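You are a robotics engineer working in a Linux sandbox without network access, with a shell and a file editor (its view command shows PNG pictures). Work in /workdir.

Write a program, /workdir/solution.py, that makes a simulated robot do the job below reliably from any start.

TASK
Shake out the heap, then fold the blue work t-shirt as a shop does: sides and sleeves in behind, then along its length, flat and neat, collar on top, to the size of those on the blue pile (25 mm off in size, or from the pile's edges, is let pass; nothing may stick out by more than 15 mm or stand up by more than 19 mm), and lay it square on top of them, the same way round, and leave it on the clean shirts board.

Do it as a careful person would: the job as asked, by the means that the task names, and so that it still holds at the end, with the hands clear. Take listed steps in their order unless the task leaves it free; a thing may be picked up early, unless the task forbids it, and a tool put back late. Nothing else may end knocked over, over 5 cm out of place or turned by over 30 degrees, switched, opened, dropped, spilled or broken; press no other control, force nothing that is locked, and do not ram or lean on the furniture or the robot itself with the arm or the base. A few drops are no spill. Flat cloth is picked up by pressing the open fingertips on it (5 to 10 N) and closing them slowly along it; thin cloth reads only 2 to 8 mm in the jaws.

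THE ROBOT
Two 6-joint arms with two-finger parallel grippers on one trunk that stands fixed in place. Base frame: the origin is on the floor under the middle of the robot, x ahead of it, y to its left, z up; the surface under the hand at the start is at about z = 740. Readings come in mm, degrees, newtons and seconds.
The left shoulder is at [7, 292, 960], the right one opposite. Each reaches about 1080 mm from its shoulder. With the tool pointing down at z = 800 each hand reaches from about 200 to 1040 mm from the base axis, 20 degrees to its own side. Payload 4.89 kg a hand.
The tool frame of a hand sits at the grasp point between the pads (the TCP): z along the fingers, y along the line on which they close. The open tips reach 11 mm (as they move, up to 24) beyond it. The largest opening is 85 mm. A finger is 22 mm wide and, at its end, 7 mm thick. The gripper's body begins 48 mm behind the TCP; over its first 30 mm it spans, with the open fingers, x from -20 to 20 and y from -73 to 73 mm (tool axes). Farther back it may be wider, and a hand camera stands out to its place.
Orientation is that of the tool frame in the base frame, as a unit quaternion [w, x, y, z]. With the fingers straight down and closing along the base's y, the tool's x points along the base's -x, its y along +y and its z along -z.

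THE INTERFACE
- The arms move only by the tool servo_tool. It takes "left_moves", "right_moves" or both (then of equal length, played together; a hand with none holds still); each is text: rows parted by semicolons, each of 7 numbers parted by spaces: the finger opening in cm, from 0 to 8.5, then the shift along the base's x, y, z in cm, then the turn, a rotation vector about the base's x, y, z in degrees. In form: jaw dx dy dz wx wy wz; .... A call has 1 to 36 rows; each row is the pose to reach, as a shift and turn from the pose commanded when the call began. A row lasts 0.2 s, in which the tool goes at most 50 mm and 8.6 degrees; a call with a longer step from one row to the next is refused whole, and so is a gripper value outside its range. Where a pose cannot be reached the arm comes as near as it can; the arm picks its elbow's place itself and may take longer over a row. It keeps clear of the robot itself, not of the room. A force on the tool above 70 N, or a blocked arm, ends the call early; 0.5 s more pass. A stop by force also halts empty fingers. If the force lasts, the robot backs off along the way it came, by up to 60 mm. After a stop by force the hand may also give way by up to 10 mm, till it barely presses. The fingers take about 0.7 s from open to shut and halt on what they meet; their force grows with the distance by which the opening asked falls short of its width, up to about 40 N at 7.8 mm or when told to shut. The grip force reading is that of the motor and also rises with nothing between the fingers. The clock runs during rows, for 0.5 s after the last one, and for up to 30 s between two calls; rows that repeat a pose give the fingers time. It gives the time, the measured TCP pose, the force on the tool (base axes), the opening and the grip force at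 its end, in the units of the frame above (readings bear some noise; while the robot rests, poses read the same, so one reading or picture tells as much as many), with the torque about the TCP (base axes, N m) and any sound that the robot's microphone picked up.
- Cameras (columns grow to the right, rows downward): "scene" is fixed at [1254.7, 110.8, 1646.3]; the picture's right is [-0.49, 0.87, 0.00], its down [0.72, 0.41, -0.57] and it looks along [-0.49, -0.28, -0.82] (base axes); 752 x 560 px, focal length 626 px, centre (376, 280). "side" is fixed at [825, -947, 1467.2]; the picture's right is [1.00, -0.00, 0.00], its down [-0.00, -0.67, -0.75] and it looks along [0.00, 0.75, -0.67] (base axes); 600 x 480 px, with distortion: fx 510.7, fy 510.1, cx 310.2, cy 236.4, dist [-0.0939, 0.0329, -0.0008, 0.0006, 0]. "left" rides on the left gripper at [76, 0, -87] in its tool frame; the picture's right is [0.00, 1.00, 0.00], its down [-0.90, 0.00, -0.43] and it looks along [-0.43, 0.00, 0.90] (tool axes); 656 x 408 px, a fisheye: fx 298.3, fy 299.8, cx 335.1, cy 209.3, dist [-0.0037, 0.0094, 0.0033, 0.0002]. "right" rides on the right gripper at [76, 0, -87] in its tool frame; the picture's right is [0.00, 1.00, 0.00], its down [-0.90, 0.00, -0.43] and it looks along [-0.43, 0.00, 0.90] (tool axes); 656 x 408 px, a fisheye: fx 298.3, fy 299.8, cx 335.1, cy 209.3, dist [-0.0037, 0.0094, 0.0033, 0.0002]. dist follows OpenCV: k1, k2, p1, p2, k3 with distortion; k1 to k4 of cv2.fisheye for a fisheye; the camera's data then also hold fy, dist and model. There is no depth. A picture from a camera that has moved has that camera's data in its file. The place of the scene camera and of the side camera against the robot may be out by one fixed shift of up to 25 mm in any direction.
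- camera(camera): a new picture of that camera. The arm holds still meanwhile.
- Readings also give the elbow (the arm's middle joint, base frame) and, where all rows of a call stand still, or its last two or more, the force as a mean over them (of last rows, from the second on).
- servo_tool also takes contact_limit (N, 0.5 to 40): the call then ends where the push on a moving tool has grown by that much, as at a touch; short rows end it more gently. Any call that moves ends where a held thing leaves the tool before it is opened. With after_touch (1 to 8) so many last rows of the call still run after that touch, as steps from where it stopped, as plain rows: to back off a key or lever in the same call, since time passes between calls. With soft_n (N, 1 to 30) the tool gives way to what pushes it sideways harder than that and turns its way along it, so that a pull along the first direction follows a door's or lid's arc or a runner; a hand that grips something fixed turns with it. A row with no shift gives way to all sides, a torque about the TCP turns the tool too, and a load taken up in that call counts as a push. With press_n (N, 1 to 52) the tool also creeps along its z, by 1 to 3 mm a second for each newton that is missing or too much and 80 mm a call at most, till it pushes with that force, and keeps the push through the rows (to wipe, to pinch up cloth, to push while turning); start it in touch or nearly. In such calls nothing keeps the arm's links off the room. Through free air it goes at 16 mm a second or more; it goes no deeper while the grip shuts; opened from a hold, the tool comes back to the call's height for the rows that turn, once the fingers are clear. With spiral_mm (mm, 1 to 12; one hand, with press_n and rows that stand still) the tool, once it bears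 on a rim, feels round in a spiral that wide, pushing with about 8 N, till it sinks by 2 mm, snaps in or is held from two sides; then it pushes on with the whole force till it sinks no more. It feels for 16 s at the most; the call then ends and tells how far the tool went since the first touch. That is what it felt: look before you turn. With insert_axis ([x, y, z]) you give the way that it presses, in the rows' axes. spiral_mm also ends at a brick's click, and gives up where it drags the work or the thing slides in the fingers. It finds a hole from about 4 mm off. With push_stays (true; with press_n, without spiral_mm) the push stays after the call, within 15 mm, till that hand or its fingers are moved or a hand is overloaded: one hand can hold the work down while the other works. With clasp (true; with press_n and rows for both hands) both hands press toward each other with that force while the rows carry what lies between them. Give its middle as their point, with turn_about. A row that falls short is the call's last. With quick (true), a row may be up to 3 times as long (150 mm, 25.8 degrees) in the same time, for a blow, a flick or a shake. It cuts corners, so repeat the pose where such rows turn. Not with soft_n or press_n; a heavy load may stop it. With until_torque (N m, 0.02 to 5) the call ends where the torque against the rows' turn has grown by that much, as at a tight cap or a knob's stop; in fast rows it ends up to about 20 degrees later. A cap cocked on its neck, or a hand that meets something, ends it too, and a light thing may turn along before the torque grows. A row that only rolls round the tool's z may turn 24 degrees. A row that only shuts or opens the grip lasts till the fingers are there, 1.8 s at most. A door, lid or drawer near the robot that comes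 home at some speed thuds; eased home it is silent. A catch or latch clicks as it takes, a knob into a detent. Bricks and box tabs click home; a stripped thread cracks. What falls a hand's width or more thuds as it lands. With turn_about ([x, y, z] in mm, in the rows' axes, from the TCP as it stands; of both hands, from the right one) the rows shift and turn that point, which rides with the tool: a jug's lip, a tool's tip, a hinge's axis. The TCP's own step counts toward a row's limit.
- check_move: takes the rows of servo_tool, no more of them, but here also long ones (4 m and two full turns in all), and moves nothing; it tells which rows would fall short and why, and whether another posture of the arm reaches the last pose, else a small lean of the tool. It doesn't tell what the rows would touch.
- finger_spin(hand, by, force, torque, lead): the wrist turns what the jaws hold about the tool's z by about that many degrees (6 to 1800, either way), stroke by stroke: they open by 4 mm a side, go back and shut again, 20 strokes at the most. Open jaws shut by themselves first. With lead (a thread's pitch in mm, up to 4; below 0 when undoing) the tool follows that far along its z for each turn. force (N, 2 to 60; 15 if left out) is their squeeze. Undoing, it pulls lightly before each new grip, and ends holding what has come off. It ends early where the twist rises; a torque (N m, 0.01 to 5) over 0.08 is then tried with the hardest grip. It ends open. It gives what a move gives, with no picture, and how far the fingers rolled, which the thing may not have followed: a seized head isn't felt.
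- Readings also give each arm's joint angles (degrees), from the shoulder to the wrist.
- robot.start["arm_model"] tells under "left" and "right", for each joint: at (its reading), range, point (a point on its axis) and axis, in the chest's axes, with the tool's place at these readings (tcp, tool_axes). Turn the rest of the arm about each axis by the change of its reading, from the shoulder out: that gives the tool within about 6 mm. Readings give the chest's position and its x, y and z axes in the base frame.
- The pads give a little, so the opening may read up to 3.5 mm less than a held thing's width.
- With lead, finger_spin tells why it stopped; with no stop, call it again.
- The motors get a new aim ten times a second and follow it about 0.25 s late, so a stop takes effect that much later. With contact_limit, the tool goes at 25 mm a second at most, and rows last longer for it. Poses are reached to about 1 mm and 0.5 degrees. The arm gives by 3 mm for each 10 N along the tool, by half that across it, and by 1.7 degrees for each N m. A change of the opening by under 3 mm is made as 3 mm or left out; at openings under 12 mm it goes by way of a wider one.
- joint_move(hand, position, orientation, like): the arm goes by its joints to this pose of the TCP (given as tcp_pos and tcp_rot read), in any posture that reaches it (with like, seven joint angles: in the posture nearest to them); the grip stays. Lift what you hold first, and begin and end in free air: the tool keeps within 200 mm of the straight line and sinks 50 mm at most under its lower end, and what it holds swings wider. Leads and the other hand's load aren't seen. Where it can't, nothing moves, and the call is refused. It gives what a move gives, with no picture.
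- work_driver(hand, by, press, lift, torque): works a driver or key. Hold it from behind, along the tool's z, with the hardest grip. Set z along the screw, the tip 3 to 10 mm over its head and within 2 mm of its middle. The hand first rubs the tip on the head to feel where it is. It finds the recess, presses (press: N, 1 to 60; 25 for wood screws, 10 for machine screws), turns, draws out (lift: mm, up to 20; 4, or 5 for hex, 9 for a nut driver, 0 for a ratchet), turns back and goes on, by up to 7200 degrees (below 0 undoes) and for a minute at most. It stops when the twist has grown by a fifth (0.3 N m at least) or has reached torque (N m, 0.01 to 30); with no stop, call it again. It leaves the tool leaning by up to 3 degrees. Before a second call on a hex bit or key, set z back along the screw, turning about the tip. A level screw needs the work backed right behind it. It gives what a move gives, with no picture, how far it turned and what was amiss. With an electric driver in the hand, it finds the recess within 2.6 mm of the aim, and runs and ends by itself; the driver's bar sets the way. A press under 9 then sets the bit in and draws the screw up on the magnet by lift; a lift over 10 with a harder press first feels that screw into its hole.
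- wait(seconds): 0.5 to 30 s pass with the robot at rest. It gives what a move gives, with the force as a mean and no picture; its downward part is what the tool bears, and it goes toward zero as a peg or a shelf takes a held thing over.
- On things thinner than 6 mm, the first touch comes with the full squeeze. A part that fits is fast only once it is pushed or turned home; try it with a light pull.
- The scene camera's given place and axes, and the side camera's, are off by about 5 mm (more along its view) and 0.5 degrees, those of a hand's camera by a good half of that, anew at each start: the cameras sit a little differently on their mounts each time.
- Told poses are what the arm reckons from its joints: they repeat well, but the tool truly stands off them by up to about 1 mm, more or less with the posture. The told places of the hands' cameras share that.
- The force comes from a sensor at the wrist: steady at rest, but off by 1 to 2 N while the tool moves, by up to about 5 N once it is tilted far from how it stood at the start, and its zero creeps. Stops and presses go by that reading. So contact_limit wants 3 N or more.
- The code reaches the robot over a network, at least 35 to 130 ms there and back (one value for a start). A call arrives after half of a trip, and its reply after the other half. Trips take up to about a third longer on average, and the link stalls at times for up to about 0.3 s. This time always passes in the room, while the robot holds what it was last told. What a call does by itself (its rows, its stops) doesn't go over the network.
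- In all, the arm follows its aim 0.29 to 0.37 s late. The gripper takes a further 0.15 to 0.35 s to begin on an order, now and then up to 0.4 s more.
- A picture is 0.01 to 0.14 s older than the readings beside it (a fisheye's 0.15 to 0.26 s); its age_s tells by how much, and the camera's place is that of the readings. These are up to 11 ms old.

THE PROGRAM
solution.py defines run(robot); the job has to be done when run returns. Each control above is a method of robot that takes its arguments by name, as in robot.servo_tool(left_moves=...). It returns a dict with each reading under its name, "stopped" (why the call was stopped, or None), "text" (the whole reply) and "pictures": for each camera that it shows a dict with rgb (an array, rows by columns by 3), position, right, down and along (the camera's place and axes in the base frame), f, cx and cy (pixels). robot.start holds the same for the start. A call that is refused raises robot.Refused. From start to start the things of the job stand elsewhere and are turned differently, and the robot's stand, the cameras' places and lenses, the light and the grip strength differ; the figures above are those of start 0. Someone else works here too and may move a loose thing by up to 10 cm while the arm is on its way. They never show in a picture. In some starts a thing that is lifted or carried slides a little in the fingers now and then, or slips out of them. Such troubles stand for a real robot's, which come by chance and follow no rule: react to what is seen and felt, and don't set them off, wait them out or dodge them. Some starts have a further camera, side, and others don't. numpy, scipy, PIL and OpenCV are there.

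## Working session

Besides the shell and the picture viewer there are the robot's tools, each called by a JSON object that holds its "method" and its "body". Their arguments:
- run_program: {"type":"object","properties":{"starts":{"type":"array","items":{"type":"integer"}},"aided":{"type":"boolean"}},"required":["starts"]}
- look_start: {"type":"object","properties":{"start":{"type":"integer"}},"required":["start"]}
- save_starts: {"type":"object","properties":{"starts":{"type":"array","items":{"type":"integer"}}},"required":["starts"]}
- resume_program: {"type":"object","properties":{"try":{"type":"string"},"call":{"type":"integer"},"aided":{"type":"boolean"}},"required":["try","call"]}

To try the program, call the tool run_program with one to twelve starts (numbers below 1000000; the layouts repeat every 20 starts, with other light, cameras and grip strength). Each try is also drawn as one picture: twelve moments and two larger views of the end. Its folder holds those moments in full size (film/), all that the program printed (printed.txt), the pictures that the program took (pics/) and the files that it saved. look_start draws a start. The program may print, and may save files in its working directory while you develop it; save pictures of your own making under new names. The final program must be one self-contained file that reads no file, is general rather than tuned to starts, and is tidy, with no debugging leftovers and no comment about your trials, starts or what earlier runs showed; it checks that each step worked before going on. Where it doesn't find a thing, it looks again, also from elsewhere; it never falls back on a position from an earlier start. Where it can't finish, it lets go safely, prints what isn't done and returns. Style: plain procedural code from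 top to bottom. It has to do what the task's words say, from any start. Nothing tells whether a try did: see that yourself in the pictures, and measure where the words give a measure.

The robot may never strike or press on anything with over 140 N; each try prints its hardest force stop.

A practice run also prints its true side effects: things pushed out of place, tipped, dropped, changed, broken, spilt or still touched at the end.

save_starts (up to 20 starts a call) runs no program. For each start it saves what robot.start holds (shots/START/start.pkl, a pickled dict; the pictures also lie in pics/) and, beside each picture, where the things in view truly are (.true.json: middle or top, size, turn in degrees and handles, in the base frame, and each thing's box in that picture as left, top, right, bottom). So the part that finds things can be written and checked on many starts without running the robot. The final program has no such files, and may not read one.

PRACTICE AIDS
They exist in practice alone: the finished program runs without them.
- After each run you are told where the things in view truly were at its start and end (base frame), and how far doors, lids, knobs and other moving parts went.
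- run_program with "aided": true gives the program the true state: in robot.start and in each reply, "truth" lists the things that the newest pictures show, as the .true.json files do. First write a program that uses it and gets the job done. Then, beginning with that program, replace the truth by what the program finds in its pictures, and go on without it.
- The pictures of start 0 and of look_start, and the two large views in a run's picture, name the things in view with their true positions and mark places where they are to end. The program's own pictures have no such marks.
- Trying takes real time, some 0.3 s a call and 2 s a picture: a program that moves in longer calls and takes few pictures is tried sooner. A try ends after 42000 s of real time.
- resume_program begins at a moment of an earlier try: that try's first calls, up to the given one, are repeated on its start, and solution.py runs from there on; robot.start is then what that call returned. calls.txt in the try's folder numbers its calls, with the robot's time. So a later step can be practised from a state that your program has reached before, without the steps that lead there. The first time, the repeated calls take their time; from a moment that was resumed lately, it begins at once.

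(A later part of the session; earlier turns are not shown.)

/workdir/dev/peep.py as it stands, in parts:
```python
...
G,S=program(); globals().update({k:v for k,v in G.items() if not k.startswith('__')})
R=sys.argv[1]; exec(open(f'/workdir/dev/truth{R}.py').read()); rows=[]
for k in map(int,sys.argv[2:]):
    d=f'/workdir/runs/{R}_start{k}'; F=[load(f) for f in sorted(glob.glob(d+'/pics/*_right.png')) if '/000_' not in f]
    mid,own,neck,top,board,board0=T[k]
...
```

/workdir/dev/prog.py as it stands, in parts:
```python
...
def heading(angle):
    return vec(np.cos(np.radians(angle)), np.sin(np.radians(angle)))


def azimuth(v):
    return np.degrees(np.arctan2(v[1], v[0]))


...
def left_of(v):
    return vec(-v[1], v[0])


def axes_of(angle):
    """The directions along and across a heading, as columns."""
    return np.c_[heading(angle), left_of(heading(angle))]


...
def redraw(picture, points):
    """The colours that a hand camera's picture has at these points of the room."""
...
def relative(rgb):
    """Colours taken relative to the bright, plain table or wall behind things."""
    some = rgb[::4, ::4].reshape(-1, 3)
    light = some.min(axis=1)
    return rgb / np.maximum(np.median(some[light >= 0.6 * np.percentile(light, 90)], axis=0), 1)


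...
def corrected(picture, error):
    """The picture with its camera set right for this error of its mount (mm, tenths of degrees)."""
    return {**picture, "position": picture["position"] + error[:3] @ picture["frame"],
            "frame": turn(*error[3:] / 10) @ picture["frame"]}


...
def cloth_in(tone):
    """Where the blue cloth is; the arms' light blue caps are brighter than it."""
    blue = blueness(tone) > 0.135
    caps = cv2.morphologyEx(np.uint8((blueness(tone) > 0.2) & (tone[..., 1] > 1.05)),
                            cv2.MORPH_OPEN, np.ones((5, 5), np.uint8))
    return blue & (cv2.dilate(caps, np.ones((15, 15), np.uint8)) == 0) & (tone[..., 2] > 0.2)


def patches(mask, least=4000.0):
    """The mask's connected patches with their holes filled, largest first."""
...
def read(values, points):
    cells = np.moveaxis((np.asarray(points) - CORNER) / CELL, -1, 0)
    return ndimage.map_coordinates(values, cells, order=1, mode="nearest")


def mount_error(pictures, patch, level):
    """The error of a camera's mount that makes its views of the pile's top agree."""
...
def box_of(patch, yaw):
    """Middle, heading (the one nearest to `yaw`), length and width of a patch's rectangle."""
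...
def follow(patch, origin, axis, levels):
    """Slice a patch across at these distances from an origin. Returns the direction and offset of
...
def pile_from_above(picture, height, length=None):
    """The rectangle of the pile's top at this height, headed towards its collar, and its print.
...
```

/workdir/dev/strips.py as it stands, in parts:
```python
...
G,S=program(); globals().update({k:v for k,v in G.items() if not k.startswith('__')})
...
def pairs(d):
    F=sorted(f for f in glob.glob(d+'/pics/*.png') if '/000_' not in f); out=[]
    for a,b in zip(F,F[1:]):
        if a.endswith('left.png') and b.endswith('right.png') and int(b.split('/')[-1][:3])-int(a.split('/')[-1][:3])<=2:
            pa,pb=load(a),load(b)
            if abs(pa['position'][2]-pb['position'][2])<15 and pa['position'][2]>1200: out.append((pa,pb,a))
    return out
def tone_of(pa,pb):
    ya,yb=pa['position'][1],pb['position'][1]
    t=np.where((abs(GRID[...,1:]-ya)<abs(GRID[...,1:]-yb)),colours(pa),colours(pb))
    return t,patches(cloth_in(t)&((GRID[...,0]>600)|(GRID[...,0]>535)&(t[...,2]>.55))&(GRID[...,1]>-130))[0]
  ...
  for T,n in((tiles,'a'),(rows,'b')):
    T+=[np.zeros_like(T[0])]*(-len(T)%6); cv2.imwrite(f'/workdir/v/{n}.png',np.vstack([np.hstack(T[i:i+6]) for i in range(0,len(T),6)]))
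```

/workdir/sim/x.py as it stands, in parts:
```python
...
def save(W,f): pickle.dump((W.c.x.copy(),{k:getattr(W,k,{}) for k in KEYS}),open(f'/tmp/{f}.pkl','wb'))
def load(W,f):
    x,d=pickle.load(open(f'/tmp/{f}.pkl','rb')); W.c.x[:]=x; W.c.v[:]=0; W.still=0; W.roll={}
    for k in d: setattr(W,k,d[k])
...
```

View /workdir/v/c.png

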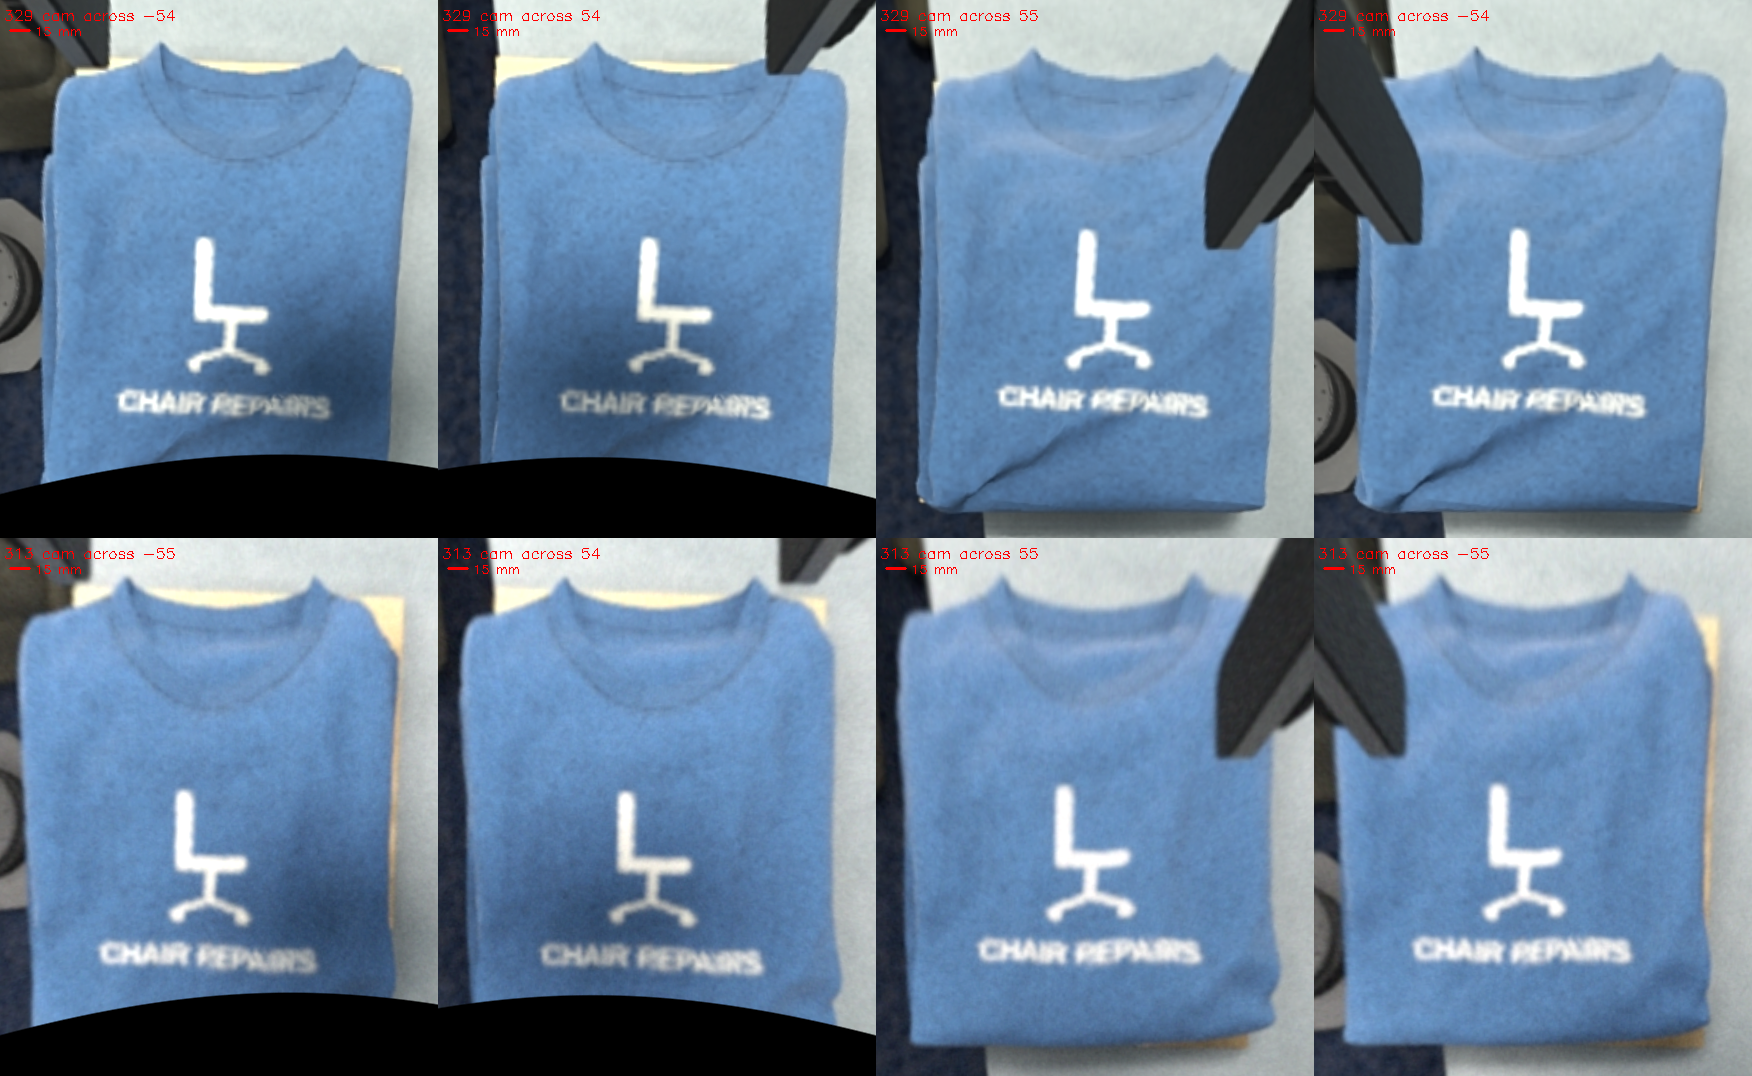

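```bash
cd /workdir; cat dev/pics.py; cat dev/drag.py | head -40; tail -70 runs/022_start329/calls.txt | cut -c1-220; ls runs/022_start329/pics | tail -32
```

```text
"""pics.py: the saved pictures of a run, each with the log line of the move before it"""
import glob,json,re,cv2,numpy as np
def load(f):
    p=json.load(open(f[:-4]+'.json')); p['rgb']=cv2.imread(f)[:,:,::-1].copy(); p['position']=np.array(p['position']); p['frame']=np.array([p['right'],p['down'],p['along']]); return p
def listing(d):
    F=[f for f in sorted(glob.glob(d+'/pics/*.png')) if '/000_' not in f]; out=[]; last=''; it=iter(F)
    for l in open(d+'/log.txt'):
        m=re.match(r'\s*(\d+) photo (\w+)',l)
        if m:
            f=next(it,None)
            if f is None: break
            assert f.endswith(m[2]+'.png'),(f,l); out.append((int(m[1]),last,f))
        elif re.match(r'\s*\d+ \[',l): last=l.split('] ')[1].split(' ')[0]
    return out
def program():
    G={}; exec(open('/workdir/dev/prog.py').read(),G)
    for n in('note','show','mark','chart','glance','peek'): G[n]=lambda *a,**k:None
    G['VAR']={}; return G,G['S']
import re,glob,json,sys,numpy as np
def ax(a): a=np.radians(a); return np.array([[np.cos(a),-np.sin(a)],[np.sin(a),np.cos(a)]])
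for d in sorted(sum((glob.glob(f'/workdir/runs/{r}_*') for r in sys.argv[1:]),[])):
    txt=open(d+'/log.txt').read()
    if 'fold_onto_pile>let_go' not in txt: continue
    head,tail=txt.split('fold_onto_pile>pinch>move',1); tail=tail.split('stack heights')[0]
    g=lambda t,z:[p for q in re.findall(r' P (\S+)',t) for p in json.loads(q) if p[2]==z][-1]
    a=g(head,778); b=g(head+tail,778); bo=g(head,744); lo=g(head,758); A=ax(a[3]+90)
    O=np.array(json.loads(re.findall(r' T (\S+)',head)[-1])); own=(O[:,:2]-a[:2])@A
    mv=re.findall(r'fold_onto_pile>move +l:(\S+) F(\S+) w(\S+) g(\S+) r:(\S+) F(\S+) w(\S+) g(\d+)',tail)
    print(d[-12:],'drag',((np.array(b[:2])-a[:2])@A).round(),b[3]-a[3],'| pile',a[:2],a[3]+90,'board',((np.array(bo[:2])-a[:2])@A).round(),'low',((np.array(lo[:2])-a[:2])@A).round(),'hem',own[:2].round().astype(int).tolist(),'neck',own[4].round(),re.findall(r'length (\d+) axis (\S+)',head)[-1],re.findall(r'top (\S+) clear',head)[0],len(mv))
111 262.6 s servo_tool
112 265.4 s servo_tool
113 268.0 s servo_tool
114 269.9 s servo_tool
115 272.3 s servo_tool
116 272.4 s camera
117 274.7 s servo_tool
118 276.8 s servo_tool
119 278.8 s servo_tool
120 280.8 s servo_tool
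121 281.0 s camera
122 284.4 s servo_tool
123 287.3 s servo_tool
124 294.3 s servo_tool
125 300.7 s servo_tool
126 300.8 s camera
127 302.6 s servo_tool
128 304.8 s servo_tool
129 308.7 s servo_tool
130 310.7 s servo_tool
131 313.7 s servo_tool
132 314.9 s servo_tool
133 316.0 s servo_tool
134 318.9 s servo_tool
135 320.1 s servo_tool
136 321.4 s servo_tool
137 324.3 s servo_tool
138 325.5 s servo_tool
139 327.4 s servo_tool
140 327.6 s camera
141 329.2 s servo_tool
142 329.3 s camera
143 330.9 s servo_tool
144 331.1 s camera
145 332.6 s servo_tool
146 332.8 s camera
147 335.3 s servo_tool
148 338.2 s servo_tool
149 339.4 s servo_tool
150 341.4 s servo_tool
151 341.6 s camera
152 343.1 s servo_tool
153 343.3 s camera
154 344.9 s servo_tool
155 345.0 s camera
156 346.6 s servo_tool
157 346.7 s camera
158 349.5 s servo_tool
159 349.6 s camera
160 352.2 s servo_tool
161 355.8 s servo_tool
162 359.5 s servo_tool
163 362.1 s servo_tool
164 364.2 s servo_tool
165 367.0 s servo_tool
166 367.2 s camera
167 370.4 s servo_tool
168 373.9 s servo_tool
169 377.7 s servo_tool
170 382.5 s servo_tool
171 384.4 s servo_tool
172 387.7 s servo_tool
173 387.9 s camera
174 391.1 s servo_tool
175 394.9 s servo_tool
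176 398.6 s servo_tool
177 401.0 s servo_tool
178 402.9 s servo_tool
179 406.2 s servo_tool
180 406.4 s camera
139_right.json
139_right.png
147_right.json
147_right.png
153_right.json
153_right.png
159_right.json
159_right.png
175_right.json
175_right.png
177_right.json
177_right.png
179_right.json
179_right.png
181_right.json
181_right.png
186_right.json
186_right.png
188_right.json
188_right.png
191_right.json
191_right.png
193_right.json
193_right.png
195_right.json
195_right.png
203_right.json
203_right.png
211_right.json
211_right.png
219_right.json
219_right.png
```

```bash
cd /workdir; cat > dev/drift.py <<'EOF'
import sys; sys.path.insert(0,'/workdir/dev'); sys.argv=sys.argv[:1]
from strips import *
np.set_printoptions(linewidth=200,suppress=True)
rows=[]; tiles=[]; tiles2=[]
for R in('021','022'):
  exec(open(f'/workdir/dev/truth{R}.py').read())
  for k,(mid,own,neck,top,board,board0) in T.items():
    d=f'/workdir/runs/{R}_start{k}'; N=[f for f in sorted(glob.glob(d+'/pics/*_right.png')) if '/000_' not in f]; F=[load(f) for f in N]
    A0=axes_of(board0[2]+90); S.pile=SimpleNamespace(middle=np.array(board0[:2])-A0@(9,-4),yaw=board0[2]+91.5)
    pile=pile_from_above(F[1],35); err=mount_error([F[1],F[0],F[4],F[5]],pile.patch,40); F=[corrected(p,err) for p in F]
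    pile=pile_from_above(F[1],36); L=pile.length
    P=pairs(d); pa,pb,_=P[-1]; t1,m1=tone_of(pa,corrected(pb,err))
    box=box_of(m1,82); axis=-heading(box.yaw); middle=box.middle-(box.length/2-6)*axis; levels=np.arange(55,688-40,15)
    axis,off,far,near=follow(m1,middle,axis,levels); side=left_of(axis); centre=middle+off*side
    i=[j for j,p in enumerate(F) if j>6 and p['position'][2]<1030 and p['position'][1]<100 and abs(p['along'][2])>.7][-1]
    place=centre+(688+46+180)*axis; S.pile=SimpleNamespace(middle=np.array([min(place[0],705),place[1]+24]),yaw=azimuth(-axis))
    pl=pile_from_above(F[i-1],36,L); A=axes_of(pl.yaw)
    j=[j for j in range(i+1,len(F)) if F[j]['position'][2]>1200][0]
    along,across=np.meshgrid(np.arange(235,-236,-1.),np.arange(195,-196,-1.),indexing='ij')
    rgb=redraw(F[j],np.dstack([pl.middle+np.dstack([along,across])@A.T,np.full(along.shape,800.)]))
    tone=relative(rgb); m=patches(cloth_in(tone)&(tone[...,2]>.55))[0]
    edge=lambda a:(across[m&(abs(along-a)<6)].max(),across[m&(abs(along-a)<6)].min())
    t=np.ascontiguousarray(np.uint8(np.clip(rgb[...,::-1]*200/np.percentile(rgb[m][:,2],90),0,255))); cv2.rectangle(t,(195-143,235-186),(195+143,235+186),(0,255,0),1); cv2.putText(t,str(k),(3,20),0,.7,(0,0,255),2); tiles.append(cv2.resize(t,None,fx=.66,fy=.66))
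    im=F[i]['rgb'][...,::-1].copy(); cv2.putText(im,str(k),(3,30),0,1,(0,0,255),2); tiles2.append(cv2.resize(im,None,fx=.6,fy=.6))
    At=axes_of(top[2]+90); nk=((np.array(neck)-top[:2])@At)[1]
    fold=centre+(L-7)*axis; hem=centre+688*axis
    lat=lambda p:((p-pl.middle)@A)[1]
    mids=(far+near)/2-off
    row=[k,azimuth(-axis),pl.yaw-azimuth(-axis),lat(centre),lat(fold),lat(hem),pl.middle[0],-off,mids[:5].mean(),mids[18:23].mean(),mids[-5:].mean(),(far-near)[:6].mean(),(far-near)[20],(far-near)[-3],np.mean(edge(110)),np.mean(edge(0)),np.mean(edge(-150)),nk,np.mean(((np.array(own)[:2,:2]-top[:2])@At)[:,1])]
    rows.append(row)
D=np.array(rows); names='k yaw dyaw latC latF latH pileX neckoff midC midF midH wC wF wH | outC outM outF neck hem'.replace('| ','').split()
print(' '.join(f'{n:>7}' for n in names))
for r in D: print(' '.join(f'{v:7.1f}' for v in r))
for tgt in(14,17):
  print(names[tgt],'corr',' '.join(f'{names[c]}:{np.corrcoef(D[:,c],D[:,tgt])[0,1]:.2f}' for c in range(1,19)))
np.save('/workdir/dev/drift.npy',D)
for Tl,n,c in((tiles,'a',6),(tiles2,'b',4)):
    Tl+=[np.zeros_like(Tl[0])]*(-len(Tl)%c); cv2.imwrite(f'/workdir/v/{n}.png',np.vstack([np.hstack(Tl[i:i+c]) for i in range(0,len(Tl),c)]))
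EOF
python3 dev/drift.py
```

```text
      k     yaw    dyaw    latC    latF    latH   pileX neckoff    midC    midF    midH      wC      wF      wH    outC    outM    outF    neck     hem
  300.0    82.8     0.6    -7.5    -3.4     0.2   713.9    -5.3    -2.4     0.4    -0.4   281.5   264.8   259.9    -1.0    -4.0    -3.0   -12.6    -3.8
  301.0    81.8    -0.3     6.9     5.3     3.8   698.8    -0.3    -2.8    -0.5     4.3   290.5   287.8   263.4    -2.5    -4.0    -1.0    -9.1   -12.2
  302.0    81.1    -0.2     6.9     5.6     4.3   696.8    -5.5    -2.5    -1.9     1.5   288.0   274.1   255.7    10.0     8.0     6.0     8.1    -9.1
  303.0    81.5     0.1     1.7     2.1     2.4   703.2    -6.3    -4.0     2.4    -1.0   286.6   273.3   263.1    11.0     6.0     5.0    11.8   -10.1
  304.0    82.7     0.4    -3.6    -1.2     0.9   707.9    -7.4    -4.9     2.5    -3.4   279.4   272.6   252.8     5.0     2.0     2.5    -0.1    -1.7
  305.0    81.4    -0.3     8.8     7.1     5.6   698.6    -5.0    -3.4    -0.8    -0.8   291.9   281.1   256.0     6.0     4.0     2.5     5.3     3.7
  306.0    82.3    -0.3     9.6     7.6     5.8   711.3    -5.3    -3.8     2.1    -2.2   281.3   278.2   260.2     0.5    -1.5     1.5    -6.9    -6.4
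  307.0    82.6     0.6    -7.9    -4.0    -0.5   706.5    -5.6    -2.0     3.9    -0.8   294.3   292.4   247.8   -13.5    -9.5    -6.5   -28.9     7.3
  308.0    83.5     0.2    -3.5    -2.5    -1.7   715.0    -3.6    -2.8     3.2    -2.9   293.4   272.2   259.8   -11.0    -9.5    -7.0   -25.6    -7.0
  309.0    82.8    -0.1     3.8     3.1     2.5   716.8    -4.9    -4.0     4.0    -3.2   285.1   274.8   247.2    -7.0    -0.5    -8.0   -42.0    27.5
  310.0    82.4     0.3    -2.5    -0.5     1.2   704.5    -5.6    -2.6     4.6    -2.8   289.6   278.2   252.8    -0.5     5.0     0.5    -1.4    20.3
  311.0    82.7    -0.3     9.0     7.3     5.7   707.9    -4.2    -2.6     2.7    -0.3   283.1   275.4   258.0     6.0     2.5     1.0    -8.0    -1.0
  312.0    83.3     0.1     1.2     1.8     2.4   711.7    -5.8    -5.2     4.5    -3.5   276.8   272.3   256.8     5.0    -2.0    -6.0   -11.4    -1.0
  313.0    82.5     0.8    -9.4    -4.6    -0.3   710.2    -3.5    -3.7     2.6    -3.5   280.4   280.7   262.7    10.0     9.0     5.0    -0.1     8.1
  314.0    81.6    -0.2     5.4     4.2     3.1   694.4    -3.4    -1.8     0.1     0.6   286.9   278.7   263.4     2.5    -0.5     3.0    -3.9   -14.6
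  315.0    82.7     0.1     1.6     2.0     2.4   709.1    -6.0    -3.3     2.6    -1.1   284.3   268.0   257.4     4.0    -1.5    -3.5   -11.6     6.3
  316.0    81.8    -0.3     8.5     6.5     4.6   702.1    -6.0    -3.0     0.2     2.7   289.6   278.6   270.1    -5.0    -2.5     1.0   -22.1    -6.3
  318.0    81.2    -0.3     8.2     6.2     4.5   695.9    -7.4    -4.3     2.3     1.8   294.5   284.0   258.9     8.0     6.0     5.5     9.2    -8.0
  319.0    81.8     0.1     0.2     1.0     1.6   703.7    -7.7    -4.9     1.3    -2.5   286.0   275.8   257.8     8.5     8.0     1.0     9.1     2.5
  320.0    82.1    -0.2     6.0     5.0     4.1   712.2    -7.3    -5.4     1.6    -0.9   278.3   277.9   260.6     4.5    -1.0     0.5    -3.8    -3.8
  321.0    81.6    -0.4    10.3     7.7     5.3   698.7    -6.2    -4.5     2.9    -2.8   290.3   276.2   267.3     1.5     6.5     1.0    -3.4     5.1
  327.0    82.9     0.4    -2.9    -0.5     1.6   716.5    -0.7    -1.6     1.4    -0.2   286.2   272.9   260.2     1.5     0.0     2.5    -4.1    -2.7
  329.0    83.1     0.4    -8.4    -5.6    -3.2   711.2    -5.5    -3.1     3.4    -1.4   279.3   267.6   254.9    -8.5    -1.5     2.0   -25.3   -12.3
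outC corr yaw:-0.50 dyaw:-0.20 latC:0.30 latF:0.35 latH:0.45 pileX:-0.35 neckoff:-0.24 midC:-0.38 midF:-0.32 midH:-0.00 wC:-0.27 wF:-0.12 wH:0.25 outC:1.00 outM:0.81 outF:0.68 neck:0.87 hem:-0.14
neck corr yaw:-0.63 dyaw:-0.18 latC:0.26 latF:0.30 latH:0.38 pileX:-0.54 neckoff:-0.20 midC:-0.22 midF:-0.40 midH:0.12 wC:0.02 wF:0.06 wH:0.32 outC:0.87 outM:0.74 outF:0.78 neck:1.00 hem:-0.30
```

```bash
cd /workdir; cmp solution.py runs/022_start329/solution.py && echo "solution.py is the file that was tried"; grep -nE "open\(|truth|pickle|imwrite|DBG|sleep" solution.py; python3 -c "import ast;ast.parse(open('solution.py').read());print('parses')"
```

```text
solution.py is the file that was tried
parses
```

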